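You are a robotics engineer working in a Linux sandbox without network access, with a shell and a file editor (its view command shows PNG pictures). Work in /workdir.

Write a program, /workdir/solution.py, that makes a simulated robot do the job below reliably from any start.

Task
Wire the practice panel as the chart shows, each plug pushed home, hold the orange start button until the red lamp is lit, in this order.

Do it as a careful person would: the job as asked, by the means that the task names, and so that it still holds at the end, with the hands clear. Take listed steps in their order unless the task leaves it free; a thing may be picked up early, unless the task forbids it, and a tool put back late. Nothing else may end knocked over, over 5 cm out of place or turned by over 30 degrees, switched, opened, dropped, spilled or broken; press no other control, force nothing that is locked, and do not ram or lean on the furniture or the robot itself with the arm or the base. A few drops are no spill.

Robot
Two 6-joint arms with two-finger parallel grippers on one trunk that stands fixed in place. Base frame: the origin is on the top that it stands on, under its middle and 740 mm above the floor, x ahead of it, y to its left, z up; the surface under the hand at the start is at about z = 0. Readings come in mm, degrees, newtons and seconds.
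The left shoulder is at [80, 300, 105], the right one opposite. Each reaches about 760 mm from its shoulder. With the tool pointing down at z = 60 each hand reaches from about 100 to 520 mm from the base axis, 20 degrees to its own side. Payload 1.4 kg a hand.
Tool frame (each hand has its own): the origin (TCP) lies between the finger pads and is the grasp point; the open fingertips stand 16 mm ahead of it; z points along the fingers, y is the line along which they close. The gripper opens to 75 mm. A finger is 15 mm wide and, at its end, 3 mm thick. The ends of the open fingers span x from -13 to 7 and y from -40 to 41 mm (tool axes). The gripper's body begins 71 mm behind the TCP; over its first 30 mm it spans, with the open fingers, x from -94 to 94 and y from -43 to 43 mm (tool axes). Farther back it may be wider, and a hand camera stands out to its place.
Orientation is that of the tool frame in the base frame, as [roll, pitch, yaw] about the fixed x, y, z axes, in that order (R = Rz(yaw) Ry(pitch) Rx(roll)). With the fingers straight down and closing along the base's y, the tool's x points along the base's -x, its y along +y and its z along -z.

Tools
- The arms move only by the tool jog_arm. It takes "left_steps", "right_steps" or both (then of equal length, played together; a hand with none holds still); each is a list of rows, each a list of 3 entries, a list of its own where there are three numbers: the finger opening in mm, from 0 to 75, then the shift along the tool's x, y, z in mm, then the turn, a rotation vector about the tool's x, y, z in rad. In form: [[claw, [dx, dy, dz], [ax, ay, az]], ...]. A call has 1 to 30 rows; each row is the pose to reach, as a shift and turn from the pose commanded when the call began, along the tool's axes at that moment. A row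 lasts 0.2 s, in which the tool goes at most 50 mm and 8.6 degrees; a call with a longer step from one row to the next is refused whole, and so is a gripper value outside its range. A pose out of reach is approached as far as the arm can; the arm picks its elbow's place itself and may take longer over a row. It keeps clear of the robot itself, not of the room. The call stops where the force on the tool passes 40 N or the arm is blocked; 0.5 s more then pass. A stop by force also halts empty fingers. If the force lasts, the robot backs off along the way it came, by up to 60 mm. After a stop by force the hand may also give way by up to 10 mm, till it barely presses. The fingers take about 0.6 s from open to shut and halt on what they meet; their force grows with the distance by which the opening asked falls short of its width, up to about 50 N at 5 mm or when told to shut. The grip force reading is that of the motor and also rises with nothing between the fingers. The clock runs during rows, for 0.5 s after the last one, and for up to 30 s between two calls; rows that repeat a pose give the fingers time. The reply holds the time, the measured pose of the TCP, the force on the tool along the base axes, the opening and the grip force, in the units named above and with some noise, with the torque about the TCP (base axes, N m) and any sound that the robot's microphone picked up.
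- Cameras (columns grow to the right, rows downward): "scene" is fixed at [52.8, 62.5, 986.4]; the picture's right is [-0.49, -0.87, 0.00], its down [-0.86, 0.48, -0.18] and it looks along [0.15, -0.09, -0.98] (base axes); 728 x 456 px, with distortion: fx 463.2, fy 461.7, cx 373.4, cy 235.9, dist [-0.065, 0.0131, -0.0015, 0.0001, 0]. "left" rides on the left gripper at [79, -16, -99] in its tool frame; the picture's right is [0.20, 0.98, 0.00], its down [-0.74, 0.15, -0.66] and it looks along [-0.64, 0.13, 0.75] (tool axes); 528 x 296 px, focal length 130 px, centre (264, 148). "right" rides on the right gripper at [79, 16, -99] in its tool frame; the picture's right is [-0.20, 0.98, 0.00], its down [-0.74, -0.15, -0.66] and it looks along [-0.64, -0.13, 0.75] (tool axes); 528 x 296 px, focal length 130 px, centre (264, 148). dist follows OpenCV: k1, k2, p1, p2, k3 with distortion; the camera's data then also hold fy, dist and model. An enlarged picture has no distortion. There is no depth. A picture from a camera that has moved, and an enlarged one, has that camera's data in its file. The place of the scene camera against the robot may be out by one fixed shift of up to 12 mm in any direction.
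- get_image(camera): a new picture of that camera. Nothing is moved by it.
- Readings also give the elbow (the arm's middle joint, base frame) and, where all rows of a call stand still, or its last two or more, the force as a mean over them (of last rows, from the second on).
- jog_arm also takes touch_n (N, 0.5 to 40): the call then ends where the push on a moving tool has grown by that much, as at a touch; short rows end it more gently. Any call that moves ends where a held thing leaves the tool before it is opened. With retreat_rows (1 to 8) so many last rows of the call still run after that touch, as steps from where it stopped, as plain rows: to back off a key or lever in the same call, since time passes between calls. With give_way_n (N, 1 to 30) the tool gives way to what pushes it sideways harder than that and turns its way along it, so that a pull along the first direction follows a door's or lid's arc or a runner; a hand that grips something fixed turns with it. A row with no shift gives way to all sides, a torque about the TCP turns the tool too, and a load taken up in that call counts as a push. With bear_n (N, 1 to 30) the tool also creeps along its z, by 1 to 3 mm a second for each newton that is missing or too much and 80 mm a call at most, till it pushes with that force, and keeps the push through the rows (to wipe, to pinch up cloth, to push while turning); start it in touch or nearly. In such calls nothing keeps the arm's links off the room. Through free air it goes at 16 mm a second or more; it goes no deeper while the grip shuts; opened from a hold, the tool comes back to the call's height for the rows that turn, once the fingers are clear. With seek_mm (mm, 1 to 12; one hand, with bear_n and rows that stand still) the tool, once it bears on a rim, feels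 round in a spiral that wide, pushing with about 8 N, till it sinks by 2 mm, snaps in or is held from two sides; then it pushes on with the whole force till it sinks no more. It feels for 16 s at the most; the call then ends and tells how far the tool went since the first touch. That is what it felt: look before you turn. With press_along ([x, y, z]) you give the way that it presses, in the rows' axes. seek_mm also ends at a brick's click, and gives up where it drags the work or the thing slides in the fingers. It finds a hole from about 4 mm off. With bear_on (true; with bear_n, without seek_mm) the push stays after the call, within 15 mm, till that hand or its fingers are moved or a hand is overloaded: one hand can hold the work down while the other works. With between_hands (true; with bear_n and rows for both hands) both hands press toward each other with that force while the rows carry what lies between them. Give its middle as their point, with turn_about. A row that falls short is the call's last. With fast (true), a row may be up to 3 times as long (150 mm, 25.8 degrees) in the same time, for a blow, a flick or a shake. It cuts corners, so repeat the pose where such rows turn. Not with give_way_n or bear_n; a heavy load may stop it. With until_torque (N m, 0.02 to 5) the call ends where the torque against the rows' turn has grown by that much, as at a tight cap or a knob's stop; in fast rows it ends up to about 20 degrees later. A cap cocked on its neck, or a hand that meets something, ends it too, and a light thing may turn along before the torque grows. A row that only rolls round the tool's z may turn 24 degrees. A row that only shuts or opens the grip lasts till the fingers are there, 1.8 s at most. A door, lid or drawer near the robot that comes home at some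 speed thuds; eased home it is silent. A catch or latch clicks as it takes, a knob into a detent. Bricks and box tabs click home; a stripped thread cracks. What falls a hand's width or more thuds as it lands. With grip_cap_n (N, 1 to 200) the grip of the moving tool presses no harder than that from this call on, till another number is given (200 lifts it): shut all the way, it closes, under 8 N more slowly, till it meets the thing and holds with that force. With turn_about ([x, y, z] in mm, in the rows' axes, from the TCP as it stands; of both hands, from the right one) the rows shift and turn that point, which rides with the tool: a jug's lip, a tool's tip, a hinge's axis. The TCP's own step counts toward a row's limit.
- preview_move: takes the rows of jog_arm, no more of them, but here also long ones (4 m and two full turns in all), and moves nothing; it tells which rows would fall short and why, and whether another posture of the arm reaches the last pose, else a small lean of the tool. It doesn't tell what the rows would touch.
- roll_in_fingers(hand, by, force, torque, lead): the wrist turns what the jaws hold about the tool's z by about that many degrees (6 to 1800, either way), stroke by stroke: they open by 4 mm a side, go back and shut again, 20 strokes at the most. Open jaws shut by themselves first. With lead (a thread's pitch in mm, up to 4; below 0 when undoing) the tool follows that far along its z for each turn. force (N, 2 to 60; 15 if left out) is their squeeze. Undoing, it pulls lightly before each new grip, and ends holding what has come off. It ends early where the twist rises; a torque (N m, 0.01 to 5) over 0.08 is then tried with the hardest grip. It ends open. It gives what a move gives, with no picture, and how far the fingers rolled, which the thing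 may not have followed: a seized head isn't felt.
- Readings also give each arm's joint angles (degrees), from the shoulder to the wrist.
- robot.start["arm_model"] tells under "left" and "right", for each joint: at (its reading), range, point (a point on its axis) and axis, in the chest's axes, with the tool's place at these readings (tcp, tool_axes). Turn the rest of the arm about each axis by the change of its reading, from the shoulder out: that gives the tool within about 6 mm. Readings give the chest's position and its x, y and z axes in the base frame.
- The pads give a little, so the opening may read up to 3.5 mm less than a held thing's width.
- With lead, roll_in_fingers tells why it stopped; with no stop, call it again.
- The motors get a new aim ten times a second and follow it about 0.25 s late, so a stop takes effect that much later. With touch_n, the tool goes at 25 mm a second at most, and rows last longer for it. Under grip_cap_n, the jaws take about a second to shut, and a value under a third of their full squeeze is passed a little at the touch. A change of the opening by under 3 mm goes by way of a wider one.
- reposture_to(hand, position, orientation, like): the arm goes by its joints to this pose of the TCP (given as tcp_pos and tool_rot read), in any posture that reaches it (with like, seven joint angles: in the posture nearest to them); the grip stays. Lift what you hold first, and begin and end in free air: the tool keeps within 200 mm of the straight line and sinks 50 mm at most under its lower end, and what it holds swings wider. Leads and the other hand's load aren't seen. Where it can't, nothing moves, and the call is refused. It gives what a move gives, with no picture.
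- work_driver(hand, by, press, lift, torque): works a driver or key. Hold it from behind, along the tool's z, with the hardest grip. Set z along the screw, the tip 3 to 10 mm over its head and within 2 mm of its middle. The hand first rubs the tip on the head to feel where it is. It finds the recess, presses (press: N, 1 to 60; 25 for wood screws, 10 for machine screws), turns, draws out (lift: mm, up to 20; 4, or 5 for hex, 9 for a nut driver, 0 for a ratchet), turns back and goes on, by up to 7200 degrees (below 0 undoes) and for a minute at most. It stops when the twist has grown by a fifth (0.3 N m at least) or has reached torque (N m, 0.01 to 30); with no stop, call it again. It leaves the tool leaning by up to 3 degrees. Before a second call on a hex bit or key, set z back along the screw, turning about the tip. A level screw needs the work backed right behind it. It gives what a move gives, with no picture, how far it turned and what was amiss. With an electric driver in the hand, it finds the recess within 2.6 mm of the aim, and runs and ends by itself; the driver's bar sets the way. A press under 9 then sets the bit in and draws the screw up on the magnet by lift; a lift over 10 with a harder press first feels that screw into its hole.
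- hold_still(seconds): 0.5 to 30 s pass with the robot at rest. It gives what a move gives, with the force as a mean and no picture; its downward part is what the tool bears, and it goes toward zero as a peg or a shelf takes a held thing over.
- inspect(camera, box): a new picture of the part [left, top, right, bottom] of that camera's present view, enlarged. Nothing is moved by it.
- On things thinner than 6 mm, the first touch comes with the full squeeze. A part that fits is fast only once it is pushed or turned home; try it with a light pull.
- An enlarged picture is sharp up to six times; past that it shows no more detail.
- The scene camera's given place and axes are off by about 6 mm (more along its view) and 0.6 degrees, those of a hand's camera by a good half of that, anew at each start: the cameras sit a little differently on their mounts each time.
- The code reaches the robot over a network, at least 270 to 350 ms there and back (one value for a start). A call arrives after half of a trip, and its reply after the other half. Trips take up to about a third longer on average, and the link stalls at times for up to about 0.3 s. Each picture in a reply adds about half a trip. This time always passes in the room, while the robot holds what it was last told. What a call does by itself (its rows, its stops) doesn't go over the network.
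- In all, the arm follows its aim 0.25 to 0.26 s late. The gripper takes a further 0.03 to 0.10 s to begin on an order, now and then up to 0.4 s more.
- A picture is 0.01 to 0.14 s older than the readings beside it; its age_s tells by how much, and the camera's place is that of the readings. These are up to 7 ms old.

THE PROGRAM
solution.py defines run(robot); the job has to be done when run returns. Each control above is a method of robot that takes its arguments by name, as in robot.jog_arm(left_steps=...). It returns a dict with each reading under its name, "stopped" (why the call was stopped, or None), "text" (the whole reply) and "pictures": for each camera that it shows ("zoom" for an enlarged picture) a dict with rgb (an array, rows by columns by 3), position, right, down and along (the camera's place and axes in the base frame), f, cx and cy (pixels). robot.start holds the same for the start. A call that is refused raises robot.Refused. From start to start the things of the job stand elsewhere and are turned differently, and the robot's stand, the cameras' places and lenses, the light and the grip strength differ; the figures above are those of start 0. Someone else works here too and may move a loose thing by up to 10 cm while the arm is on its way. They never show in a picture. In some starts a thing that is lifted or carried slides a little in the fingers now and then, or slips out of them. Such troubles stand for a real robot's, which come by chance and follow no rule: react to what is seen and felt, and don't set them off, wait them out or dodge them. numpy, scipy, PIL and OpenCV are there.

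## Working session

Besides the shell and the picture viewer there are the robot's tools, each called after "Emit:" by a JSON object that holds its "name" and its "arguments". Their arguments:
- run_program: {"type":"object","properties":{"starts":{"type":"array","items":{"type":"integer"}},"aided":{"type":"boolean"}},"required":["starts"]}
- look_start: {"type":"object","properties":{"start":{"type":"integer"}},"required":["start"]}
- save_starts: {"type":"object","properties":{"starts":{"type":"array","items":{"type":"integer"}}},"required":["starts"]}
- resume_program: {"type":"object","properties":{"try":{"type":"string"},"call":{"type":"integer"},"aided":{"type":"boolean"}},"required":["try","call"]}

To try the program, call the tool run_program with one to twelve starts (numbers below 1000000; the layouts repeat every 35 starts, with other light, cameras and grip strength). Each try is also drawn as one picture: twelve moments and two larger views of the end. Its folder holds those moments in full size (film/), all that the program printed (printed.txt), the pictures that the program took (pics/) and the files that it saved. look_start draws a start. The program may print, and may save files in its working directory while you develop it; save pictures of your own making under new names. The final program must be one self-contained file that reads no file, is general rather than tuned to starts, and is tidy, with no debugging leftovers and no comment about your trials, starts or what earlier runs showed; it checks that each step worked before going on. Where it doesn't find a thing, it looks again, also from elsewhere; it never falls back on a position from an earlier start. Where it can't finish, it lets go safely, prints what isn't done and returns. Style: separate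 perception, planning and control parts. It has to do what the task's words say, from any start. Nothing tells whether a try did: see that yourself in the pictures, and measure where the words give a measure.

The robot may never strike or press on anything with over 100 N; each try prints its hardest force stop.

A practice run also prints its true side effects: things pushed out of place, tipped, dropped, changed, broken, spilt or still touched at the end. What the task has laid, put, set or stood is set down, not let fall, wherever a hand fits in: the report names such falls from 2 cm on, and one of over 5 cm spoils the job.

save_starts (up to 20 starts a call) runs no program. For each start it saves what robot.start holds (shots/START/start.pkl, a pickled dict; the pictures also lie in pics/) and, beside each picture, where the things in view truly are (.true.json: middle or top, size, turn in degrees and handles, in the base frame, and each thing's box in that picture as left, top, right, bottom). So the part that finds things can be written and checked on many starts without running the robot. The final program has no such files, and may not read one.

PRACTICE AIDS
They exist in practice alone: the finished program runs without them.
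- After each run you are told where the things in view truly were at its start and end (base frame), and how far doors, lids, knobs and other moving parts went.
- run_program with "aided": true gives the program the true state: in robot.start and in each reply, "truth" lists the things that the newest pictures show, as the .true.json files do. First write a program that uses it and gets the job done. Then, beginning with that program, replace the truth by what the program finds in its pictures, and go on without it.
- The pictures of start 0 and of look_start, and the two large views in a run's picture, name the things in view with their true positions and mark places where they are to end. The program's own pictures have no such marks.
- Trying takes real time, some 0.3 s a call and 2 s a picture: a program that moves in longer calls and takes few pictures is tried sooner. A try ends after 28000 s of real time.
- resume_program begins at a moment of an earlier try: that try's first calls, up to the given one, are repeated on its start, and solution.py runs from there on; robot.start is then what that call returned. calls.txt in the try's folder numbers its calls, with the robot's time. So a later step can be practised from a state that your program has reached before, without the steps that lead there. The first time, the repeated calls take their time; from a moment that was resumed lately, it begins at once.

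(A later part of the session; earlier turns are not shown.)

```bash
cd /workdir && cat parts/a_geometry.py parts/b_models.py
```

```text
"""Wire the practice panel as its chart shows, then hold START until the RUN lamp is lit.

Every plug is picked from above, turned in the fingers against the panel's edge until it points
nearly along them, steered over its socket by the hand's camera and pushed home.

The parts are: geometry, models of the things and the robot, perception, planning, control, the job.
Lengths are in mm, angles in degrees. All places are in the panel's frame: the origin is on the table
under the panel's middle, x points away from the operator, y to the left and z up.
"""
from contextlib import suppress
from dataclasses import dataclass, field
from functools import reduce

import cv2
import numpy as np
from scipy.optimize import least_squares
from scipy.sparse.csgraph import dijkstra
from scipy.spatial.transform import Rotation

# ======================================================================================================
# Geometry
# ======================================================================================================

UP = np.array([0.0, 0.0, 1.0])
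IDENTITY = np.eye(4)


def unit(v):
    v = np.asarray(v, float)
    return v / np.maximum(np.linalg.norm(v, axis=-1, keepdims=True), 1e-12)


def length(v):
    return np.linalg.norm(v, axis=-1)


def heading(degrees):
    """Level unit vectors."""
    angle = np.radians(degrees)
    return np.stack([np.cos(angle), np.sin(angle), 0 * angle], -1)


def bearing(v):
    return np.degrees(np.arctan2(v[..., 1], v[..., 0]))


def angle_between(a, b):
    return np.degrees(np.arccos(np.clip((unit(a) * unit(b)).sum(-1), -1, 1)))


def turn(axis, degrees):
    """Rotation matrices about one axis."""
    cross = np.cross(np.eye(3), unit(axis))
    angle = np.radians(degrees)[..., None, None]
    return np.eye(3) + np.sin(angle) * cross + (1 - np.cos(angle)) * cross @ cross


def rotvec(R):
    return Rotation.from_matrix(R).as_rotvec(degrees=True)


def from_rotvec(v):
    return Rotation.from_rotvec(v, degrees=True).as_matrix()


def turn_onto(a, b):
    """The least rotation that takes direction a to direction b."""
    return from_rotvec(unit(np.cross(a, b)) * angle_between(a, b))


def pose(R, p):
    T = np.zeros(np.broadcast_shapes(np.shape(R)[:-2], np.shape(p)[:-1]) + (4, 4))
    T[..., :3, :3], T[..., :3, 3], T[..., 3, 3] = R, p, 1
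    return T


def frame(z, y, origin):
    """The pose with the given z axis whose y axis is nearest to the given one."""
    z, x = unit(z), unit(np.cross(y, z))
    return pose(np.stack(np.broadcast_arrays(x, np.cross(z, x), z), -1), origin)


def inv(T):
    return np.linalg.inv(T)


def apply(T, points):
    """Points moved by one pose, or by each pose of a stack."""
    points = np.asarray(points, float)
    shift = T[..., :3, 3] if points.ndim == 1 or T.ndim == 2 else T[..., None, :3, 3]
    return points @ np.swapaxes(T[..., :3, :3], -1, -2) + shift


def shifted(T, offset):
    return pose(T[..., :3, :3], T[..., :3, 3] + np.asarray(offset, float))


def nudged(T, change):
    """T turned about its own origin by the rotation vector change[:3] and shifted by change[3:]."""
    return pose(from_rotvec(change[:3]) @ T[:3, :3], T[:3, 3] + change[3:])


def change_between(A, B):
    """The change for which nudged(A, change) is B."""
    return np.concatenate([rotvec(B[..., :3, :3] @ np.swapaxes(A[..., :3, :3], -1, -2)),
                           B[..., :3, 3] - A[..., :3, 3]], -1)


def placed(R, local, world):
    """The pose with rotation R that brings a point of its own frame to a point of the world."""
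    return pose(R, world - R @ local)


def nearest_rotation(columns):
    u, _, vt = np.linalg.svd(np.array(columns, float).T)
    return u @ vt


def grid(*ranges):
    return [values.ravel() for values in np.meshgrid(*ranges)]


def cube(middle, half):
    return middle + half * np.stack(grid([-1, 1], [-1, 1], [-1, 1]), 1)


def disc(middle, radius):
    return middle + radius * heading(np.arange(12) * 30.0)


def segment_distance(points, a, b):
    share = np.clip((points - a) @ (b - a) / ((b - a) @ (b - a)), 0, 1)
    return length(points - a - share[..., None] * (b - a))


def box_distance(points, low, high):
    out = np.maximum(np.asarray(low) - points, points - np.asarray(high))
    return length(np.maximum(out, 0)) + np.minimum(out.max(-1), 0)
# ======================================================================================================
# Models of the things and the robot
# ======================================================================================================

PANEL_HALF, PANEL_TOP = np.array([85.0, 150.0]), 52.0
SOCKET_TOP, SOCKET_RADIUS = 54.5, 7.5
SOCKETS = {'+24 V': (12, 122), '0 V': (-48, 122), 'FUSE 1': (12, 76), 'FUSE 2': (-48, 76),
           'JOG 13': (-8, 27), 'JOG 14': (-52, 27), 'START 13': (-8, -25), 'START 14': (-52, -25),
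           'RUN X1': (-8, -75), 'RUN X2': (-52, -75), 'READY X1': (-8, -122), 'READY X2': (-52, -122)}
# name: x, y, radius, foot, top, colour
FITTINGS = {'FUSE': (48, 76, 8, 52, 62, 'dark'), 'JOG': (48, 27, 13.5, 58, 66, 'orange'),
            'START': (48, -25, 13.5, 58, 66, 'orange'), 'RUN': (48, -75, 14.2, 52, 62, 'red'),
            'READY': (48, -122, 14.2, 52, 62, 'green'), 'SUPPLY': (48, 122, 17, 52, 52, 'cyan')}
ROUND_PARTS = {name: (x, y, SOCKET_RADIUS, PANEL_TOP, SOCKET_TOP, {'+24 V': 'red', '0 V': 'blue'}.get(name, 'dark'))
               for name, (x, y) in SOCKETS.items()} | FITTINGS
LEAD_COLOURS, LEAD_LENGTH = ('red', 'yellow', 'green', 'blue'), 350.0

# The chart leans on a stand and shows the panel enlarged. Its origin is the middle of its lower edge.
CHART_SCALE, CHART_MIDDLE, CHART_SIZE = 1.26, 156.0, np.array([195.0, 420.0, 268.0])
CHART_SLOPE = np.array([np.cos(np.radians(61.5)), 0, np.sin(np.radians(61.5))])
CHART_NORMAL = np.cross([0, 1, 0], -CHART_SLOPE)

# Boxes (low corner, high corner): the panel, its sockets, its buttons, and the neighbouring work place.
FIXED_BOXES = [([-85, -150, 0], [85, 150, PANEL_TOP]), ([-60, -130, 0], [20, 130, SOCKET_TOP]),
               ([34, -137, 0], [62, 85, 66]), ([215, 450, 0], [500, 950, 330])]
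WORK_ZONE = ([-345, -560], [290, 560])
CHART_ZONE, BACK_WALL = ([150, -340, 0], [450, 340, 280]), 405.0

# A plug's origin is where the pin leaves the body; z runs along the pin and y stands on a flat of the body.
PIN_LENGTH, BODY_LENGTH, PLUG_RADIUS, BOOT_END = 18.0, 34.0, 6.0, 42.0
PIN_TIP, PLUG_MIDDLE = np.array([0, 0, PIN_LENGTH]), np.array([0, 0, -15.0])

# Where a plug picked off the table lies between the pads (tool frame), and how far behind its origin.
PINCH, HOLD_BACK, FINGER_TIP = np.array([-1.0, 0, 10.5]), 23.0, 16.0
FINGER_MARK = np.array([4.2, 1.5, 15.3])
HELD_GAPS = (9.5, 14.0)


def top_of(name):
    x, y, _, _, top, _ = ROUND_PARTS[name]
    return np.array([x, y, top], float)


def on_chart(x, y):
    return (CHART_MIDDLE + CHART_SCALE * x) * CHART_SLOPE + [0, CHART_SCALE * y, 0]


def seated_plug(socket):
    return frame(-UP, [0, 1, 0], top_of(socket))


def held_plug(angle, hold_back):
    """A plug in the tool's frame, turned by an angle from the fingers toward the camera."""
    axis = turn([0, 1, 0], np.asarray(angle, float)) @ UP
    return frame(axis, [0, 1, 0], PINCH + np.asarray(hold_back)[..., None] * axis)


def grip_angle(held):
    return np.degrees(np.arctan2(held[0, 2], held[2, 2]))


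def lathe(profile, sides):
    """Corners of a many-sided solid of revolution from (z, radius across the flats) pairs."""
    ring = heading((np.arange(sides) + 0.5) * 360 / sides) / np.cos(np.pi / sides)
    return np.concatenate([radius * ring + z * UP for z, radius in profile])


PLUG_PARTS = {'body': lathe([(0, 6), (-31, 6), (-BODY_LENGTH, 4.7)], 8),
              'boot': lathe([(-BODY_LENGTH, 3.7), (-BOOT_END, 2.5)], 12),
              'pin': lathe([(0, 2), (15.5, 2), (PIN_LENGTH, 0.8)], 12)}


class Kinematics:
    """Closed-form kinematics of one arm in the robot's frame, from the robot's description of its joints.

    The joints are swing, shoulder, elbow, wrist pitch, wrist yaw and roll."""

    USED = [0, 1, 3, 4, 5, 6]

    def __init__(self, description, chest):
        self.at, self.limits, points, axes = (np.array(description[key], float)[self.USED]
                                              for key in ('at', 'range', 'point', 'axis'))
        self.points, self.axes = points + chest, unit(axes)
        self.home = pose(nearest_rotation(description['tool_axes']), np.array(description['tcp']) + chest)
        self.foot = self.points[0] * [1, 1, 0]
        wrist = self.points[5] + self.axes[5] * ((self.points[4] - self.points[5]) @ self.axes[5])
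        self.wrist_in_tool = apply(inv(self.home), wrist)
        chain = (np.array([*self.points[1:4], wrist]) - self.foot) @ np.array([heading(bearing(wrist - self.foot)), UP]).T
        self.shoulder = chain[0]
        self.upper, self.fore, self.neck = length(np.diff(chain, axis=0))
        self.signs = np.sign([self.axes[0, 2], 1, 1, 1, self.axes[4] @ -self.home[:3, 0], self.axes[5] @ self.home[:3, 2]])
        self.zero = np.zeros(6)
        self.zero = self.at - self.solve(self.home)[0]

    def links(self, q):
        """How the joint angles (..., 6) move each link from where the description has it."""
        T, moves = IDENTITY, []
        for point, axis, change in zip(self.points, self.axes, np.moveaxis(q - self.at, -1, 0)):
            T = T @ placed(turn(axis, change), point, point)
            moves.append(T)
        return moves

    def forward(self, q):
        return self.links(q)[-1] @ self.home

    def skeleton(self, q):
        """The shoulder, the elbow, the forearm's end and the wrist."""
        moves = self.links(q)
        return np.stack([apply(moves[0], self.points[1]), apply(moves[1], self.points[2]), apply(moves[2], self.points[3]),
                         apply(moves[5] @ self.home, self.wrist_in_tool)], -2)

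    def solve(self, T):
        """Joint angles for tool poses (..., 4, 4), and how far they keep from the arm's limits."""
        wrist = apply(T, self.wrist_in_tool) - self.foot
        ahead = heading(bearing(wrist))
        x, y, z = (T[..., :3, k] for k in range(3))
        x_left, y_left, z_left = ((axis * np.cross(UP, ahead)).sum(-1) for axis in (x, y, z))
        pitch = np.arctan2((z * ahead).sum(-1), z[..., 2]) % (2 * np.pi)
        out = length(wrist[..., :2]) - self.neck * np.sin(pitch) - self.shoulder[0]
        up = wrist[..., 2] - self.neck * np.cos(pitch) - self.shoulder[1]
        span = np.hypot(out, up)

        def corner(a, b, c):
            return np.arccos(np.clip((a * a + b * b - c * c) / (2 * a * b), -1, 1))
        shoulder = np.arctan2(out, up) - corner(self.upper, span, self.fore)
        elbow = np.pi - corner(self.upper, self.fore, span)
        angles = [np.radians(bearing(wrist)), shoulder, elbow, pitch - shoulder - elbow,
                  np.arcsin(np.clip(z_left, -1, 1)), np.arctan2(x_left, y_left)]
        q = np.degrees(np.stack(angles, -1)) * self.signs + self.zero
        return q, np.minimum(self.margin(q), self.upper + self.fore - 3 - span)

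    def margin(self, q):
        return np.minimum(q - self.limits[:, 0], self.limits[:, 1] - q).min(-1)


class ArmModel:
    """Where a hand and its camera truly are for given joint readings.

    It learns the joints' offsets and the foot's pose from sightings of the panel. What is left over at the
    latest sighting is kept as a fix for the moves close by."""

    SPREAD = np.r_[3, 3, 3, 3, 3, 3, 1, 1, 1, 15, 15, 3]
    SCATTER = np.r_[0.4, 0.4, 0.4, 1.5, 1.5, 1.5]

    def __init__(self, kinematics, robot_pose, seat):
        self.kinematics, self.seat = kinematics, seat
        self.drawn_foot = robot_pose @ pose(np.eye(3), kinematics.foot)
        self.errors, self.fix, self.sightings = np.zeros(12), IDENTITY, []

    @property
    def base(self):
        return self.fix @ nudged(self.drawn_foot, self.errors[6:]) @ pose(np.eye(3), -self.kinematics.foot)

    @property
    def foot(self):
        return apply(self.base, self.kinematics.foot)

    @property
    def doubt(self):
        """By how many degrees and millimetres the camera's pose may be out."""
        return [(4.0, 20.0), (1.9, 10.0), (1.4, 7.0), (1.0, 5.0)][min(len(self.sightings), 3)]

    def tool(self, q):
        return self.base @ self.kinematics.forward(q + self.errors[:6])

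    def skeleton(self, q):
        return apply(self.base, self.kinematics.skeleton(q + self.errors[:6]))

    def solve(self, T):
        true, margin = self.kinematics.solve(inv(self.base) @ T)
        q = true - self.errors[:6]
        return q, np.minimum(margin + 2, self.kinematics.margin(q))

    def learn(self, q, camera):
        self.sightings = [(p, c) for p, c in self.sightings if np.abs(p - q).max() > 8] + [(q, camera)]
        joints, cameras = map(np.array, zip(*self.sightings))
        self.fix, tools = IDENTITY, cameras @ inv(self.seat)

        def misfit(errors):
            self.errors = errors
            return np.r_[(change_between(self.tool(joints), tools) / self.SCATTER).ravel(), errors / self.SPREAD]
        self.errors = least_squares(misfit, self.errors, loss='soft_l1', f_scale=2, x_scale=self.SPREAD, max_nfev=12).x
        self.fix = tools[-1] @ inv(self.tool(q))
```

```bash
cd /workdir && cat parts/c_pictures.py parts/d_panel.py
```

```text
# ======================================================================================================
# Perception: pictures, spots, edges and the fingers
# ======================================================================================================

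CIRCLE = heading(np.arange(16) * 22.5)[:, :2]


def camera_pose(picture):
    return pose(nearest_rotation([picture[key] for key in ('right', 'down', 'along')]), picture['position'])


class View:
    """A picture as a pinhole camera. Its pose (axes: right, down, along) is in doubt by (degrees, mm)."""

    def __init__(self, picture, camera, doubt):
        self.rgb = np.ascontiguousarray(picture['rgb'], np.uint8)
        self.f = float(picture['f'])
        self.centre = np.array([picture['cx'], picture['cy']], float) - 0.5
        self.size = np.array(self.rgb.shape[1::-1])
        self.pose, self.doubt = camera, np.repeat(doubt, 3)
        if 'dist' in picture:
            bent, straight = (np.array([[self.f, 0, self.centre[0]], [0, fy, self.centre[1]], [0, 0, 1]])
                              for fy in (picture['fy'], self.f))
            self.rgb = cv2.undistort(self.rgb, bent, np.array(picture['dist']), None, straight)

    @property
    def eye(self):
        return self.pose[:3, 3]

    def project(self, points, camera=None):
        camera = self.pose if camera is None else camera
        p = (np.asarray(points, float) - camera[:3, 3]) @ camera[:3, :3]
        return self.f * p[..., :2] / np.maximum(p[..., 2:], 1e-3) + self.centre

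    def rays(self, pixels):
        xy = (np.asarray(pixels, float) - self.centre) / self.f
        return unit(np.concatenate([xy, np.ones_like(xy[..., :1])], -1)) @ self.pose[:3, :3].T

    def on_level(self, pixels, z):
        rays = self.rays(pixels)
        return self.eye + rays * ((z - self.eye[2]) / np.minimum(rays[..., 2], -1e-3))[..., None]

    def scale_at(self, point):
        """Pixels to the millimetre."""
        return self.f / max((point - self.eye) @ self.pose[:3, 2], 20)

    def shows(self, pixels, border=1):
        return ((pixels >= border) & (pixels <= self.size - 1 - border)).all(-1)

    def sample(self, pixels, image=None):
        image = self.rgb if image is None else image
        flat = np.clip(np.asarray(pixels, np.float32).reshape(-1, 2), -9, 9999)
        grid = np.resize(flat, (len(flat) // 1024 + 1, 1024, 2))
        values = cv2.remap(image, grid, None, cv2.INTER_LINEAR, borderMode=cv2.BORDER_REPLICATE)
        return values.reshape(-1, *image.shape[2:])[:len(flat)].reshape(np.shape(pixels)[:-1] + image.shape[2:])

    def mask(self, points):
        """The pixels that the convex hull of the points covers."""
        covered = np.zeros(self.rgb.shape[:2], np.uint8)
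        pairs = (points[:, None] + np.linspace(0, 1, 9)[:, None, None, None] * (points - points[:, None])).reshape(-1, 3)
        pairs = pairs[(pairs - self.eye) @ self.pose[:3, 2] > 10]
        if len(pairs):
            cv2.fillConvexPoly(covered, cv2.convexHull(np.clip(self.project(pairs), -2e4, 2e4).astype(np.int32)), 1)
        return covered > 0


def colour_name(rgb, white):
    r, g, b = np.asarray(rgb, float) / np.maximum(white, 1)
    top, low = max(r, g, b), min(r, g, b)
    if top - low < 0.14 or top - low < 0.3 * top:
        return 'dark' if top < 0.75 else 'white'
    hue = np.degrees(np.arctan2(np.sqrt(3) * (g - b), 2 * r - g - b)) % 360
    names = [(13, 'red'), (37, 'orange'), (75, 'yellow'), (175, 'green'), (207, 'cyan'), (290, 'blue'), (361, 'red')]
    return next(name for limit, name in names if hue < limit)


@dataclass
class Spots:
    pixels: np.ndarray
    radii: np.ndarray
    colours: np.ndarray


def find_spots(view):
    """Compact dark or coloured spots on a white ground."""
    grey = view.rgb.min(2)
    found = []
    for level in range(36, 215, 16):
        for contour in cv2.findContours((grey < level).astype(np.uint8), cv2.RETR_LIST, cv2.CHAIN_APPROX_NONE)[0]:
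            if not 6 <= len(contour) <= 900 or cv2.contourArea(contour, True) > 0:
                continue
            x, y, w, h = cv2.boundingRect(contour)
            if x == 0 or y == 0 or x + w >= view.size[0] or y + h >= view.size[1] or min(w, h) < 2:
                continue
            m = cv2.moments(cv2.drawContours(np.zeros((h, w), np.uint8), [contour - [x, y]], 0, 1, -1), True)
            spread = np.array([[m['mu20'], m['mu11']], [m['mu11'], m['mu02']]]) / m['m00'] + np.eye(2) / 12
            values, axes = np.linalg.eigh(spread)
            radii = 2 * np.sqrt(values)
            if m['m00'] < 0.9 * np.pi * radii.prod() or radii[1] > 6 * radii[0]:
                continue
            middle = np.array([x + m['m10'] / m['m00'], y + m['m01'] / m['m00']])
            outside = view.sample(middle + (CIRCLE * (1.3 * radii + 1.5)) @ axes.T).astype(float)
            inside = np.median(view.sample(middle + (CIRCLE * 0.62 * radii) @ axes.T), 0)
            white = np.median(outside[np.argsort(outside.min(1))[len(CIRCLE) // 3:]], 0)
            if white.min() >= 0.78 * white.max() and inside.min() <= 0.72 * white.min():
                off_level = abs(level - (inside.min() + white.min()) / 2)
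                found.append((off_level, middle, np.sqrt(radii.prod()), colour_name(inside, white)))
    spots = [(np.full(2, -999.0), 1.0, 'none')]
    for _, middle, radius, name in sorted(found, key=lambda spot: spot[0]):
        if all(np.hypot(*(middle - other)) > 0.7 * min(radius, r) + 0.5 or max(radius, r) > 1.8 * min(radius, r)
               for other, r, _ in spots):
            spots.append((middle, radius, name))
    return Spots(*map(np.array, zip(*spots)))


def profiles(view, image, pixels, normals, steps):
    along = np.stack([-normals[:, 1], normals[:, 0]], 1)
    lines = pixels[:, None] + steps[:, None] * normals[:, None]
    return sum(view.sample(lines + k * along[:, None], image) for k in (-0.7, 0, 0.7)) / 3


def steepest(rise, offsets):
    """The offset of each row's peak, near ones preferred, and its height (0 where there is none)."""
    best = (rise[:, 1:-1] * (1 - 0.4 * (offsets[1:-1] / offsets[-1]) ** 2)).argmax(1) + 1
    before, peak, after = (rise[np.arange(len(best)), best + k] for k in (-1, 0, 1))
    fraction = np.clip(0.5 * (after - before) / np.maximum(2 * peak - before - after, 1e-6), -1, 1)
    return offsets[best] + 0.5 * fraction, peak * ((peak >= before) & (peak >= after))


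def find_edges(view, image, pixels, normals, reach):
    """Where the image rises most steeply along each normal within reach pixels, and by how much."""
    steps = np.arange(-reach - 1.5, reach + 1.75, 0.5)
    profile = profiles(view, image, pixels, normals, steps)
    offsets, heights = steepest(profile[:, 4:] - profile[:, :-4], steps[2:-2])
    return pixels + offsets[:, None] * normals, heights * view.shows(pixels, 2)


def centre_edges(view, pixels, normals):
    """Edges moved to where the colour changes fastest, which does not favour the darker side."""
    steps = np.arange(-3, 3.25, 0.5)
    profile = profiles(view, view.rgb.astype(np.float32), pixels, normals, steps)
    mix = (profile * unit(profile[:, -1] - profile[:, 0])[:, None]).sum(-1)
    offsets, heights = steepest(mix[:, 4:] - mix[:, :-4], steps[2:-2])
    return pixels + (offsets * (heights > 0))[:, None] * normals


def find_fingertip(view, tip):
    """The pixel of a dark fingertip that is near the given point; None where it does not stand out."""
    end, root, beside = view.project([tip, tip + [0, np.sign(tip[1]), -10], tip + [0, 1, 0]])
    along = unit(end - root)
    steps = np.arange(-16, 10, 0.1)[:, None, None] * along + np.arange(-12, 12, 0.1)[:, None] * [along[1], -along[0]]
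    pixels = end + length(beside - end) * steps
    patch = view.sample(pixels).max(2)
    dark, light = np.percentile(patch[:30], 8), np.median(patch)
    count, labels = cv2.connectedComponents((patch < (dark + light) / 2).astype(np.uint8))
    finger = labels == 1 + np.bincount(labels[0], minlength=count + 1)[1:].argmax()
    widths = finger.sum(1) / 10
    last = np.flatnonzero(np.r_[9, widths[1:]] > 1.2)[-1]
    if light < 1.5 * dark + 10 or not 60 < last < len(widths) - 5 or not 2 < widths[last - 25] < 9:
        return None
    return pixels[last - 20:last][finger[last - 20:last]].mean(0)


def find_camera_seat(view, gap):
    """The camera's true pose from the open fingers, for a view posed in the tool's frame; or None."""
    tips = np.array([FINGER_MARK + [0, gap / 2, 0]] * 2) * [[1, 1, 1], [1, -1, 1]]
    pixels = [find_fingertip(view, tip) for tip in tips]
    if any(pixel is None for pixel in pixels):
        return None
    result = least_squares(lambda shift: (view.project(tips, shifted(view.pose, shift)) - pixels).ravel(), np.zeros(3))
    return shifted(view.pose, result.x) if length(result.fun) < 0.8 * view.scale_at(tips[0]) else None
# ======================================================================================================
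# Perception: the panel and the chart
# ======================================================================================================


class Board:
    """A flat pattern of spots: their places in its own frame, radii and colours, and its face's normal."""

    def __init__(self, points, radii, colours, normal):
        self.points, self.radii = np.array(points, float), np.array(radii, float)
        self.colours, self.normal = np.array(colours), normal

    def match(self, view, spots, place, camera, slack):
        """Parts and spots that agree in colour, size and place (slack in mm at the board), and a score."""
        points = apply(place, self.points)
        local = apply(inv(camera), points)
        seen = unit(np.c_[(spots.pixels - view.centre) / view.f, np.ones(len(spots.radii))])
        miss = length(unit(local)[:, None] - seen) * length(local)[:, None]
        slant = np.abs(unit(points - camera[:3, 3]) @ (place[:3, :3] @ self.normal))
        radii = self.radii * view.f / length(local) * np.sqrt((slant + 0.15) / np.maximum(unit(local)[:, 2], 0.1) ** 3)
        ratio = (spots.radii + 0.5) / (radii[:, None] + 0.5)
        miss[(self.colours[:, None] != spots.colours) | (ratio < 0.62) | (ratio > 1.45)] = np.inf
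        nearest = miss.argmin(1)
        parts = np.flatnonzero((miss.min(1) < slack) & (miss.argmin(0)[nearest] == np.arange(len(points))))
        return parts, nearest[parts], float(np.sum(1 - 0.6 * miss[parts, nearest[parts]] / slack))

    def fit_camera(self, view, spots, place, camera, doubt):
        """The camera pose that explains the spots best, near the view's own; and its score."""
        change = change_between(view.pose, camera)
        for slack in (15, 9):
            parts, hits, _ = self.match(view, spots, place, nudged(view.pose, change), slack)
            points, noise = apply(place, self.points[parts]), 0.3 + 0.04 * spots.radii[hits, None]

            def misfit(c):
                return np.r_[((view.project(points, nudged(view.pose, c)) - spots.pixels[hits]) / noise).ravel(), c / doubt]
            change = least_squares(misfit, change, loss='soft_l1', x_scale=doubt, max_nfev=25).x
        camera = nudged(view.pose, change)
        return camera, self.match(view, spots, place, camera, 6)[2]

    def search(self, view, spots, doubt):
        """Where the board stands on the table: its place, the camera pose that goes with it, and a score."""
        options = [(i, view.on_level(spots.pixels[j], self.points[i, 2]) * [1, 1, 0])
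                   for i, j in zip(*np.nonzero(self.colours[:, None] == spots.colours)) if self.colours[i] != 'dark']
        places = []
        for n, (i, p) in enumerate(options):
            for k, q in options[:n]:
                a, b = self.points[[i, k]] * [1, 1, 0]
                if length(b - a) > 40 and 0.82 < length(q - p) / length(b - a) < 1.2:
                    places.append(placed(turn(UP, bearing(q - p) - bearing(b - a)), (a + b) / 2, (p + q) / 2))
        places.sort(key=lambda place: -self.match(view, spots, place, view.pose, 15)[2])
        results = [(place, *self.fit_camera(view, spots, place, view.pose, doubt)) for place in places[:4]]
        return max(results, key=lambda result: result[2], default=(None, None, 0))

    def locate_camera(self, view, spots):
        """The camera's true pose from the board at the origin, and a score."""
        distances = length(self.points - view.eye)
        drawn, seen = unit(self.points - view.eye), view.rays(spots.pixels)
        near = length(drawn[:, None] - seen) < (10 + view.doubt[3]) / distances[:, None] + 2.5 * np.radians(view.doubt[0])
        cameras = [nudged(view.pose, np.r_[np.degrees(np.cross(seen[j], drawn[i])), 0, 0, 0])
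                   for i, j in zip(*np.nonzero(near & (self.colours[:, None] == spots.colours)))]
        cameras.sort(key=lambda camera: -self.match(view, spots, IDENTITY, camera, 15)[2])
        results = [self.fit_camera(view, spots, IDENTITY, camera, view.doubt) for camera in cameras[:3]]
        return max(results, key=lambda result: result[1], default=(view.pose, 0))


PANEL = Board([(x, y, (foot + top) / 2) for x, y, _, foot, top, _ in ROUND_PARTS.values()],
              [part[2] for part in ROUND_PARTS.values()], [part[5] for part in ROUND_PARTS.values()], UP)
CHART = Board([on_chart(*part[:2]) for part in ROUND_PARTS.values()],
              [CHART_SCALE * part[2] for part in ROUND_PARTS.values()],
              [part[5] for part in ROUND_PARTS.values()], CHART_NORMAL)


def round_outline(name, eye):
    """The silhouette of a round part: points, outward directions, and which of them face the eye."""
    x, y, radius, foot, top, _ = ROUND_PARTS[name]
    out = heading(np.arange(28) * 360 / 28)
    near = out[:, :2] @ (eye[:2] - [x, y]) > radius
    return [x, y, 0] + radius * out + np.where(near, foot, top)[:, None] * UP, out, near


def square_outline(middle, half, count):
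    out = np.repeat(heading(np.arange(4) * 90.0), count, 0)
    along = np.tile(np.linspace(-0.85, 0.85, count), 4)[:, None] * np.cross(UP, out)
    return middle + (out + along) * np.r_[half, 0], out


def panel_outline(eye):
    """Points on the panel's level edges, and the directions in which they get lighter."""
    pieces = [round_outline(name, eye)[:2] for name in SOCKETS]
    for name in ('FUSE', 'RUN', 'READY'):
        points, out, near = round_outline(name, eye)
        pieces.append((points[near], out[near]))
    pieces.append(square_outline(top_of('SUPPLY'), [15, 15], 6))
    points, out = square_outline(PANEL_TOP * UP, PANEL_HALF, 16)
    return tuple(map(np.concatenate, zip(*pieces, (points, -out))))


def refine_on_panel(view, camera):
    """Sharpen a camera pose on the panel's edges. Gives the pose and how many edges agree with it."""
    image = np.log(view.rgb.min(2).astype(np.float32) + 20)
    change, agreeing = change_between(view.pose, camera), 0
    for reach in (2.5, 1.0):
        points, out = panel_outline(camera[:3, 3])
        seen = view.shows(view.project(points, camera), 3) & ((points - camera[:3, 3]) @ camera[:3, 2] > 15)
        if seen.sum() < 20:
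            return camera, 0
        points, out = points[seen], out[seen]
        pixels = view.project(points, camera)
        normals = unit(view.project(points + 0.05 * np.cross(UP, out), camera) - pixels) @ [[0, -1], [1, 0]]
        normals *= np.sign(((view.project(points + 0.05 * out, camera) - pixels) * normals).sum(1))[:, None]
        scale = view.f / np.median(length(points - camera[:3, 3]))
        edges, heights = find_edges(view, image, pixels, normals, np.ceil(1 + reach * scale))
        points, normals, edges = (a[heights > 0.15] for a in (points, normals, edges))
        if len(points) < 20:
            return camera, 0
        edges = centre_edges(view, edges, normals)

        def misfit(c):
            miss = ((view.project(points, nudged(view.pose, c)) - edges) * normals).sum(1)
            return np.r_[miss / (0.25 + 0.08 * scale), c / view.doubt]
        result = least_squares(misfit, change, loss='cauchy', x_scale=view.doubt, max_nfev=20)
        change, agreeing = result.x, int((np.abs(result.fun[:-6]) < 2).sum())
        camera = nudged(view.pose, change)
    return camera, agreeing


def find_panel(view):
    """The panel's place in the frame of the view's pose, or None."""
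    place, _, score = PANEL.search(view, find_spots(view), view.doubt)
    return place if score >= 9 else None


def locate_on_panel(view):
    """Correct the view's pose by the panel in it. Tells whether enough of the panel was seen."""
    camera, score = PANEL.locate_camera(view, find_spots(view))
    known = bool(view.doubt[0] < 2)
    starts = [camera] * (score >= (2 if known else 5)) + [view.pose] * (known and score < 5)
    camera, agreeing = max((refine_on_panel(view, start) for start in starts), key=lambda r: r[1], default=(None, 0))
    if agreeing < 50 or (np.abs(change_between(view.pose, camera)) > 4 * view.doubt).any():
        return False
    view.pose = camera
    return True


def read_chart(view):
    """The chart's place and its wiring {colour: two sockets}; either is None where it was not made out."""
    place, camera, score = CHART.search(view, find_spots(view), np.repeat([3.0, 15.0], 3))
    if score < 5.5:
        return None, None
    ends = {}
    for name, (x, y) in SOCKETS.items():
        disc, paper = (view.project(apply(place, [on_chart(*xy) for xy in [x, y] + radius * CIRCLE]), camera)
                       for radius in (4.5, 12))
        around = view.sample(paper).astype(float)
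        white = np.median(around[np.argsort(around.min(1))[len(CIRCLE) // 2:]], 0)
        readable = view.shows(disc).all() and white.min() > 0.75 * white.max()
        ends.setdefault(colour_name(np.median(view.sample(disc), 0), white) if readable else 'unseen', []).append(name)
    ends.pop('dark', None)
    whole = sorted(ends) == sorted(LEAD_COLOURS) and all(len(pair) == 2 for pair in ends.values())
    sheet = view.pose @ inv(camera) @ place
    middle = apply(sheet, on_chart(0, 0)) * [1, 1, 0]
    return placed(turn(UP, bearing(sheet[:3, 1]) - 90), on_chart(0, 0) * [1, 1, 0], middle), ends if whole else None


def lamp_glow(view):
    """How bright the RUN lamp is against the panel around it, in red and in the other channels."""
    lens = top_of('RUN') + np.concatenate([radius * heading(np.arange(12) * 30.0) for radius in (3, 6, 9)])
    around = top_of('RUN') * [1, 1, 0] + PANEL_TOP * UP + 21 * heading(np.arange(24) * 15.0)
    if not view.shows(view.project(lens)).all():
        return None
    return np.median(view.sample(view.project(lens)), 0) / np.percentile(view.sample(view.project(around)), 70, axis=0)
```

```bash
cd /workdir && cat parts/e_plugs.py parts/f_planning.py
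```

```text
# ======================================================================================================
# Perception: plugs
# ======================================================================================================


def tint(view, colour):
    """How much each pixel looks like a lead's colour, or like the brass of a pin: about 0 to 1."""
    r, g, b = np.moveaxis(view.rgb.astype(np.float32), 2, 0)
    top = np.maximum(np.maximum(r, g), b) + 20
    if colour == 'red':
        return np.clip((r - np.maximum(g, b) - 0.8 * np.abs(g - b)) / top / 0.55, 0, 1)
    if colour == 'yellow':
        return np.clip((np.minimum(r, g) - b - np.maximum(np.abs(r - g) - 0.15 * top, 0)) / top / 0.55, 0, 1)
    if colour == 'green':
        return np.clip(((g - r) / top - 0.15) / 0.4, 0, 1) * np.clip((g - b) / top / 0.12, 0, 1)
    if colour == 'blue':
        return np.clip((b - np.maximum(r, g)) / top / 0.4, 0, 1)
    return np.clip((r - b) / top / 0.4 + 0.3, 0, 1.5)


def stencil(along, across):
    return np.array([(z, w) for z in along for w in across], float)


# Points (along the plug, across it) that have the lead's colour, and points beside it that do not.
STENCILS = {'body': stencil((-3, -9, -15, -21, -27), (-4, 0, 4)), 'boot': stencil((-37, -41), (0,)),
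            'left': stencil((-3, -11, -19, -27), (9.5,)), 'right': stencil((-3, -11, -19, -27), (-9.5,)),
            'front': stencil((5,), (-4.5, 4.5)), 'neck': stencil((-41,), (-6, 6)),
            'pin': stencil((8, 13), (0,)), 'cable': stencil((-47, -52, -57), (-6, -4, -2, 0, 2, 4, 6)),
            'beyond': stencil((24, 28, 32), (-6, -4, -2, 0, 2, 4, 6))}


def stencil_values(view, image, plugs):
    """The image under each stencil for a stack of plug poses."""
    origins, axes = plugs[:, None, :3, 3], plugs[:, None, :3, 2]
    across = unit(np.cross(axes, origins - view.eye))
    return {name: view.sample(view.project(origins + points[:, :1] * axes + points[:, 1:] * across), image)
            for name, points in STENCILS.items()}


def plug_likeness(view, image, plugs):
    """How well each pose explains a plug in the tinted image: up to about 1."""
    values = stencil_values(view, image, plugs)
    mean = {name: v.mean(1) for name, v in values.items()}
    cable, beyond = (values[name].reshape(len(plugs), 3, -1).max(2).mean(1) for name in ('cable', 'beyond'))
    shape = mean['body'] - 0.35 * (mean['left'] + mean['right']) - 0.25 * mean['front'] - 0.2 * mean['neck']
    return 0.7 * shape + mean['body'] * (0.15 * mean['boot'] - 0.15 * mean['pin'] + 0.15 * cable - 0.1 * beyond)


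def plug_outline(view, plug):
    """Points on the plug's silhouette (in its own frame), their pixels, outward normals and parts."""
    hulls = {}
    for name, corners in PLUG_PARTS.items():
        pixels = view.project(apply(plug, corners)).astype(np.float32)
        order = cv2.convexHull(pixels, returnPoints=False)[:, 0]
        hulls[name] = corners[order], pixels[order]
    found = []
    for name, (corners, pixels) in hulls.items():
        others = [hull[1] for other, hull in hulls.items() if other != name]
        for a, b, p, q in zip(corners, np.roll(corners, -1, 0), pixels, np.roll(pixels, -1, 0)):
            normal = unit([q[1] - p[1], p[0] - q[0]])
            count = int(length(b - a) / 1.5 + 0.6) * (length(q - p) > 0.3)
            for share in (np.arange(count) + 0.5) / max(count, 1):
                pixel = p + share * (q - p)
                if all(cv2.pointPolygonTest(hull, tuple(map(float, pixel + normal)), True) < -1 for hull in others):
                    found.append((a + share * (b - a), normal, name))
    return tuple(map(np.array, zip(*found)))


@dataclass
class Sighting:
    """A plug's pose, and the shares of its body's and its pin's outline that the picture bears out."""
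    pose: np.ndarray
    body: float
    pin: float
    likeness: float = 0.0

    @property
    def middle(self):
        return apply(self.pose, PLUG_MIDDLE)

    @property
    def worth(self):
        return self.body + self.likeness


def fit_plug(view, image, plug, doubts, visible=None):
    """Sharpen a plug's pose on its outline in the tinted image.

    doubts(pose) gives what speaks against a pose, in standard deviations; visible(points) tells which
    points of the world nothing known hides. Blur may make the outline a little wide or narrow."""
    images = {False: -image, True: -tint(view, 'brass')}
    scale, shares, swell = view.scale_at(plug[:3, 3]), (0.0, 0.0), 0.0
    for reach in (3.0, 1.5, 0.8):
        points, normals, names = plug_outline(view, plug)
        pixels = view.project(apply(plug, points))
        seen = view.shows(pixels, 3) & (visible(apply(plug, points)) if visible else True)
        points, normals, pixels, brass = points[seen], normals[seen], pixels[seen], names[seen] == 'pin'
        edges, heights = pixels.copy(), np.zeros(len(pixels))
        for kind in set(brass):
            edges[brass == kind], heights[brass == kind] = find_edges(
                view, images[kind], pixels[brass == kind], normals[brass == kind], np.ceil(1 + reach * scale))
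        good = heights > np.where(brass, 0.06, 0.12)
        if good.sum() < 10:
            return Sighting(plug, 0.0, 0.0)
        points, normals, edges, start = points[good], normals[good], edges[good], plug
        edges = np.where(brass[good, None], centre_edges(view, edges, normals), edges)

        def moved(c):
            return start @ pose(from_rotvec([c[0], c[1], 0]), c[2:5])

        def misses(c):
            miss = ((view.project(apply(moved(c), points)) - edges) * normals).sum(1) + c[5] * ~brass[good]
            return miss / (0.35 + 0.1 * scale * reach)

        def misfit(c):
            miss = misses(c)
            return np.r_[0.6 * np.sign(miss) * np.sqrt(np.log1p(miss ** 2)), doubts(moved(c)), c[5] / 0.3]
        change = least_squares(misfit, np.r_[np.zeros(5), swell], max_nfev=15).x
        plug, swell = moved(change), change[5]
        good[good] = np.abs(misses(change)) < 2
        shares = [good[brass == kind].sum() / max((brass == kind).sum(), 8) for kind in (False, True)]
    return Sighting(plug, *shares, plug_likeness(view, image, plug[None])[0])


def unlikely_pixels(view, room):
    """Where the picture shows things that have a lead's colour but are no loose plug."""
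    hulls = [apply(seated_plug(socket), PLUG_PARTS['body'] * [1.3, 1.3, 1]) for socket in room.seated]
    hulls += [disc(top_of(name), ROUND_PARTS[name][2]) for name in ('JOG', 'START', 'RUN', 'READY')]
    if room.chart is not None:
        hulls.append(apply(room.chart, [up * CHART_SLOPE + [0, y, 0] for up in (15, 310) for y in (-210, 210)]))
    return reduce(np.logical_or, map(view.mask, hulls))


def likely_middles(view, image, ignored):
    """Places at the height of a lying plug's axis that are well inside a coloured patch."""
    rows, columns = np.nonzero((image > 0.45) & ~ignored)
    pixels = np.stack([columns, rows], 1)[::1 + len(rows) // 20000]
    middles = []
    for level in (PLUG_RADIUS, PANEL_TOP + PLUG_RADIUS):
        points = view.on_level(pixels, level)
        on_panel = (np.abs(points[:, :2]) < PANEL_HALF + 10 * np.sign(level - PANEL_TOP)).all(1)
        points = points[(on_panel == (level > PANEL_TOP)) & (box_distance(points[:, :2], *WORK_ZONE) < 0)]
        middles.append(np.unique(np.round(points / [2.5, 2.5, 1]), axis=0) * [2.5, 2.5, 1])
    middles = np.concatenate(middles)
    fill = view.sample(view.project(middles[:, None] + 3.5 * heading(np.arange(8) * 45.0)), image).mean(1)
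    return middles[fill > 0.5][np.argsort(-fill[fill > 0.5])[:2500]]


def find_lying_plugs(view, colour, ignored):
    """Plugs of one colour that lie on the table or the panel, the surest first; ignored masks pixels."""
    image = tint(view, colour)
    middles, axes, options = likely_middles(view, image, ignored), heading(np.arange(0, 360, 10.0)), []
    for first in range(0, len(middles), 150):
        plugs = frame(axes, UP, middles[first:first + 150, None] - PLUG_MIDDLE[2] * axes)
        scores = plug_likeness(view, image, plugs.reshape(-1, 4, 4)).reshape(len(plugs), -1)
        options += [Sighting(row[score.argmax()], 0, 0, score.max()) for row, score in zip(plugs, scores) if score.max() > 0.4]

    def distinct(sightings, apart):
        kept = []
        for sighting in sorted(sightings, key=lambda s: -s.worth):
            if len(kept) < 5 and all(length(view.project(sighting.middle) - view.project(other.middle))
                                     > apart * view.scale_at(other.middle) for other in kept):
                kept.append(sighting)
        return kept

    def fit(start):
        return fit_plug(view, image, start.pose, lambda plug: [(apply(plug, PLUG_MIDDLE)[2] - start.middle[2]) / 2.5,
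                                                               np.degrees(plug[2, 2]) / 3])
    return [sighting for sighting in distinct(map(fit, distinct(options, 11)), 9) if sighting.worth > 1.33]


def find_held_plug(view, colour, before, doubt):
    """The plug between the fingers, for a view posed in the tool's frame; or None.

    It is expected as it was before, its angle in doubt by so many degrees."""
    image, eye = tint(view, colour), view.eye

    def visible(points):
        share = (np.sign(eye[1]) * PLUG_RADIUS - eye[1]) / (points[:, 1] - eye[1])
        x, _, z = (eye + share[:, None] * (points - eye)).T
        return ~((share < 1.08) & (x < 9) & (z < FINGER_TIP + 2))

    def fit(start, spread):
        def doubts(held):
            beside = apply(inv(held), PINCH)
            return [beside[0] / 0.6, beside[1] / 0.7, np.degrees(held[1, 2]) / 0.8, (grip_angle(held) - grip_angle(start)) / spread]
        return fit_plug(view, image, start, doubts, visible)

    same = fit(before, doubt)
    if same.body > 0.65:
        return same
    slides = np.arange(4, 36, 1.5)
    starts = [held_plug(np.full(len(slides), grip_angle(before) + change), slides) for change in (0, -25, 25, 50)]
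    others = [fit(row[plug_likeness(view, image, row).argmax()], 8) for row in starts]
    best = max([same] + others, key=lambda s: s.body + 0.5 * s.pin - abs(grip_angle(s.pose) - grip_angle(before)) / 150)
    return best if best.body > 0.45 else None
# ======================================================================================================
# Planning
# ======================================================================================================

BEST_GRIP_ANGLE, GRIP_ANGLES = 32.0, (12.0, 45.0)
PICK_OPENING, RELEASE_OPENING, LOOK_OPENING, WIDE_OPEN = 27.0, 20.0, 27.0, 74.0
PIVOT_HEIGHT, PIVOT_SWING, WRIST_GIVE = 65.0, 54.0, 5.0
LEASH = LEAD_LENGTH - 45


def hand_balls(opening, camera_y):
    """Balls (x, y, z, radius) that cover a hand with some room for error, in the tool's frame."""
    finger = [(5, 14, 2), (-2, 14, 2), (3.5, 5, 3.5), (-9, 5, 3.5), (2, -8, 5.5), (-20, -7, 5.5), (0, -24, 8), (-18, -24, 8),
              (-35, -24, 8), (-2, -44, 11), (-28, -44, 11), (-53, -44, 11), (-82, -62, 14)]
    return np.array([(x, side * (opening / 2 + 0.8 * r), z, r) for x, z, r in finger for side in (-1, 1)]
                    + [(x, y, -77, 18) for x in (-6, -44, -82) for y in (-30, 0, 30)]
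                    + [(-44, 0, z, 38) for z in (-110, -140, -170)]
                    + [(20, 0, -122, 16), (55, camera_y / 2, -118, 16), (88, camera_y, -109, 26)])


def plug_balls(held):
    along = np.array([(16, 2.5), (8, 2.5), (-4, 6.5), (-17, 6.5), (-30, 6.5)])
    return np.c_[apply(held, along[:, :1] * UP), along[:, 1]]


def tilted(camera_side, tilt):
    """Tool rotations with the fingers down and the camera toward a level direction, sunk by a tilt."""
    angle = np.radians(tilt)[..., None]
    return frame(-np.cos(angle) * UP - np.sin(angle) * camera_side, np.cross(camera_side, UP), np.zeros(3))[..., :3, :3]


def shortfall(value, wanted):
    return np.maximum(1 - value / wanted, 0) ** 2


@dataclass
class Choice:
    """A planned tool pose, what it costs, and the direction that belongs to it."""
    cost: float
    tool: np.ndarray
    way: np.ndarray = None


@dataclass
class Room:
    """What the hands have to keep clear of."""
    pole: np.ndarray
    chart: np.ndarray = None
    seated: dict = field(default_factory=dict)

    def plug_distance(self, points):
        return reduce(np.minimum, [segment_distance(points, top_of(socket), top_of(socket) + 65 * UP) - PLUG_RADIUS
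                                   for socket in self.seated], np.full(points.shape[:-1], 999.0))

    def distance(self, points):
        x, _, z = np.moveaxis(points, -1, 0)
        from_pole = length(points[..., :2] - self.pole[:2])
        distances = [z, BACK_WALL - x, from_pole - 26, np.maximum(from_pole - 52, z - 40), self.plug_distance(points)]
        distances += [box_distance(points, *box) for box in FIXED_BOXES]
        if self.chart is None:
            distances.append(box_distance(points, *CHART_ZONE))
        else:
            local = apply(inv(self.chart), points)
            behind = box_distance(local, CHART_SIZE * [0, -0.5, 0], CHART_SIZE * [1, 0.5, 1])
            distances.append(np.maximum(local @ CHART_NORMAL, behind) - 10)
        return reduce(np.minimum, distances)


class Planner:
    """Chooses poses and routes for one arm while the other stands still."""

    def __init__(self, room, arm, other):
        self.room, self.arm, self.other = room, arm, other

    def clearance(self, q, opening, held=None, anchor=None):
        """The least free room around the arm for a stack of joint angles; anchor is the lead's fixed end."""
        model, other = self.arm.model, self.other
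        balls = hand_balls(opening, model.seat[1, 3])
        balls = balls if held is None else np.r_[balls, plug_balls(held)]
        tools, joints = model.tool(q), model.skeleton(q)
        hand = apply(tools, balls[:, :3])
        links = [joints[:, k] + share * (joints[:, k + 1] - joints[:, k]) for k in (0, 1) for share in (0.25, 0.5, 0.75, 1)]
        points, radii = np.concatenate([hand, np.stack(links, 1)], 1), np.r_[balls[:, 3], [45] * len(links)]
        chain = [other.model.foot, *other.model.skeleton(other.q), other.tool[:3, 3]]
        rods = [*zip(chain, chain[1:], (55, 50, 45, 45, 65)), (chain[-2], other.camera[:3, 3], 40)]
        distances = reduce(np.minimum, [segment_distance(points, a, b) - r for a, b, r in rods], self.room.distance(points))
        upper_arm = joints[:, :1] + np.linspace(0, 0.8, 6)[:, None] * (joints[:, 1:2] - joints[:, :1])
        own = np.minimum(length(hand[:, :, None] - upper_arm[:, None]).min(2) - 42,
                         segment_distance(hand, model.foot, model.foot + 90 * UP) - 50)
        clear = np.minimum((distances - radii).min(1), (own - balls[:, 3]).min(1))
        return clear if anchor is None else np.minimum(clear, LEASH - length(tools[:, :3, 3] - anchor))

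    def rate(self, stages, opening, least=0.0, wanted=12.0, held=None, anchor=None):
        """What it costs to go through each row of tool poses (stage, option, 4, 4); infinite where it cannot."""
        q, margin = self.arm.model.solve(np.asarray(stages))
        margin = margin.min(0)
        costs, able = np.full(len(margin), np.inf), np.flatnonzero(margin > 1.5)
        if len(able):
            clear = np.min([self.clearance(stage[able], opening, held, anchor) for stage in q], 0)
            twist = ((q[0, able, 4] - 90) / 60) ** 2 + (q[0, able, 5] / 150) ** 2
            costs[able] = np.where(clear < least, np.inf, twist + 4 * shortfall(margin[able], 10) + 4 * shortfall(clear, wanted))
        return costs

    @staticmethod
    def ranked(costs, tools, ways=None):
        return [Choice(costs[i], tools[i], None if ways is None else ways[i])
                for i in np.argsort(costs) if np.isfinite(costs[i])]

    def rests(self):
        """Folded poses off to the arm's own side, where it is out of the way and out of the picture."""
        model = self.arm.model
        ahead, outward = bearing(model.base[:3, 0]), np.sign(model.kinematics.foot[1])
        swing, reach = grid(np.r_[-30:91:15.0], [230.0, 270.0])
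        way = heading(ahead + outward * swing)
        tools = pose(tilted(-way, np.full(len(way), 35.0)), model.foot + reach[:, None] * way + 200 * UP)
        return self.ranked(self.rate([tools], LOOK_OPENING, 5, 60) + ((swing - 55) / 50) ** 2 + reach / 200, tools)

    def outlooks(self, target, stand_off, clearance, tilts=(10, 25, 40, 55)):
        """Poses from which the fingers point at a target, so that the camera has it in free view."""
        azimuth, tilt, roll, distance = grid(np.r_[0:360:20.0], np.array(tilts, float), [-30.0, 0, 30], stand_off)
        R = tilted(heading(azimuth), tilt) @ turn(UP, roll)
        tools = pose(R, target - distance[:, None] * R[:, :, 2])
        return self.ranked(self.rate([tools], LOOK_OPENING, clearance, clearance + 30) + (tilt / 90) ** 2, tools)

    def unlike(self, choices, count):
        """The best choice and others that differ most from it and from each other in their joint angles."""
        q = self.arm.model.solve(np.array([choice.tool for choice in choices]).reshape(-1, 4, 4))[0]
        costs, taken = np.array([choice.cost for choice in choices]), [0][:len(choices)]
        while 0 < len(taken) < min(count, len(choices)):
            taken.append(int((length(q[:, None] - q[taken]).min(1) - 12 * costs).argmax()))
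        return [choices[i] for i in taken]

    def grasps(self, plug, others=(), anchor=None):
        """Ways to take a lying plug by its body, best first. Each way is the direction to come in from."""
        side, tip, lean, skew = grid([1.0, -1.0], np.r_[-24:25:8.0], np.r_[-24:25:12.0], [-18.0, 0, 18])
        axis = plug[:3, 2]
        R = tilted(side[:, None] * heading(bearing(axis) + skew), -tip) @ turn([1, 0, 0], lean)
        tools = placed(R, PINCH, apply(plug, [0, 0, -HOLD_BACK]))
        ways = unit(UP - 0.5 * R[:, :, 2])
        tips = apply(tools, [[1, y, FINGER_TIP] for y in (-PICK_OPENING / 2 - 1.5, PICK_OPENING / 2 + 1.5)])
        costs = self.rate([shifted(tools, rise * ways) for rise in (8, 45)], PICK_OPENING, 0, 5, anchor=anchor)
        for other in others:
            apart = segment_distance(tips, apply(other, [0, 0, -BOOT_END]), apply(other, PIN_TIP)).min(1)
            costs += 12 * shortfall(apart - PLUG_RADIUS, 9)
        angle = np.degrees(np.arctan2(R[:, :, 0] @ axis, R[:, :, 2] @ axis))
        costs += np.abs(angle - BEST_GRIP_ANGLE) / 15 + 3 * (np.abs(angle - BEST_GRIP_ANGLE) > PIVOT_SWING + 6)
        return self.ranked(costs + (lean / 14) ** 2 + (skew / 13) ** 2, tools, ways)

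    def pivots(self, held, near, far_end=None, anchor=None):
        """Poses in which the panel's wall has turned a held plug upright. Each way points out of that wall."""
        angle = grip_angle(held)
        turned = np.clip(BEST_GRIP_ANGLE - WRIST_GIVE * np.sign(angle - BEST_GRIP_ANGLE) - angle, -PIVOT_SWING, PIVOT_SWING)
        sites, ways = (a[:, None].repeat(6, 1).reshape(-1, 3) for a in square_outline(PIVOT_HEIGHT * UP, PANEL_HALF, 13))
        extra, askew = (np.tile(a, len(sites) // 6) for a in grid([0.0, 10.0], [-14.0, 0, 14]))
        R = tilted(np.sign(turned) * heading(bearing(ways) + askew), angle + turned - np.sign(turned) * extra)
        tools = placed(R, PINCH, sites + PLUG_RADIUS * ways)
        start = self.pivot_start(held, tools, ways)
        costs = self.rate([tools, start, shifted(start, 45 * UP)], 2 * PLUG_RADIUS, 0, 8, anchor=anchor)
        costs += self.rate([start], 2 * PLUG_RADIUS, 0, 6, held) + 1.5 * (extra > 0) + (askew / 11) ** 2
        costs += 0 if far_end is None else np.maximum(length(sites - far_end) - 200, 0) / 25
        return self.ranked(costs + sum(length(sites - point) for point in near) / 150, tools, ways)

    @staticmethod
    def pivot_start(held, tool, way):
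        """The pose from which the pin sets out toward the wall, low enough to ride up it."""
        tip = apply(tool @ held, PIN_TIP)
        beyond = ((apply(tool, PINCH) - tip) * way).sum(-1) - PLUG_RADIUS
        return shifted(tool, (beyond[..., None] + 12) * way - np.clip(tip[..., 2:] - 24, 0, 16) * UP)

    def insertions(self, held, socket, anchor=None):
        """Tool poses with the held plug home in a socket that the camera can see on the way."""
        tools = seated_plug(socket) @ pose(turn(UP, np.r_[0:360:10.0]), np.zeros(3)) @ inv(held)
        stages = [tools, shifted(tools, (PIN_LENGTH + 4) * UP), shifted(tools, 70 * UP)]
        costs = self.rate(stages, RELEASE_OPENING, 0, 14, anchor=anchor)
        eyes = apply(stages[1], self.arm.model.seat[:3, 3])
        sight = top_of(socket) + np.linspace(0, 1, 25)[:, None] * (eyes - top_of(socket))[:, None]
        free = self.room.plug_distance(sight).min(1)
        return self.ranked(costs + np.where(free < 4, np.inf, 4 * shortfall(free, 22)), tools)

    def presses(self, point):
        """Poses with the shut fingertips on a button."""
        azimuth, tilt = grid(np.r_[0:360:15.0], [0.0, 10, 20, 30])
        tools = placed(tilted(heading(azimuth), tilt), np.array([2, 0, FINGER_TIP]), point)
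        costs = self.rate([shifted(tools, rise * UP) for rise in (6, 35, 70)], 0, 0, 5)
        crowd = self.room.plug_distance(apply(tools, hand_balls(0, 0)[:, :3])).min(1)
        return self.ranked(costs + ((tilt - 15) / 20) ** 2 + 4 * shortfall(crowd, 50), tools)

    def route(self, goal, opening, held=None, anchor=None):
        """Joint angles to pass on the way to a goal, keeping clear of everything; None if there is no way."""
        model, start = self.arm.model, self.arm.q
        low, high = (model.kinematics.limits + [3, -3]).T
        ends = np.array([start, goal])
        lifted = [model.solve(shifted(model.tool(ends), rise * UP))[0] for rise in (30, 70, 130)]
        raised = [ends + [0, -back, fold, -fold / 2, 0, 0] for back, fold in ((10, 0), (20, 8), (35, 25), (45, 15))]
        nodes = np.r_[ends, np.clip(np.concatenate(lifted + raised), low, high)]
        pairs = np.array(np.triu_indices(len(nodes), 1))
        shares = (1 - np.cos(np.linspace(0, np.pi, 17)))[:, None] / 2
        paths = nodes[pairs[0], None] + shares * (nodes[pairs[1]] - nodes[pairs[0]])[:, None]
        tools = model.tool(paths)
        steps = length(np.diff(tools[..., :3, 3], axis=1)) + 1.5 * length(np.diff(paths, axis=1))
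        clear = self.clearance(paths.reshape(-1, 6), opening, held, anchor).reshape(len(paths), -1)
        height = tools[..., 2, 3]
        over_panel = np.maximum(1 - box_distance(tools[..., :2, 3], -PANEL_HALF, PANEL_HALF) / 60, 0).clip(0, 1)
        toll = 1 + 25 * shortfall(clear, 30) + 8 * shortfall(height, 110 + 90 * over_panel)
        costs = 30 + (steps * (toll[:, 1:] + toll[:, :-1]) / 2).sum(1)
        allowed = clear.min(1) > min(0, clear[0, 0], clear[0, -1]) - 2
        graph = np.zeros((len(nodes), len(nodes)))
        graph[tuple(pairs[:, allowed])] = costs[allowed]
        totals, before = dijkstra(graph, directed=False, indices=0, return_predecessors=True)
        if not np.isfinite(totals[1]):
            return None
        order = [1]
        while before[order[0]] != 0:
            order.insert(0, before[order[0]])
        return nodes[order]
```

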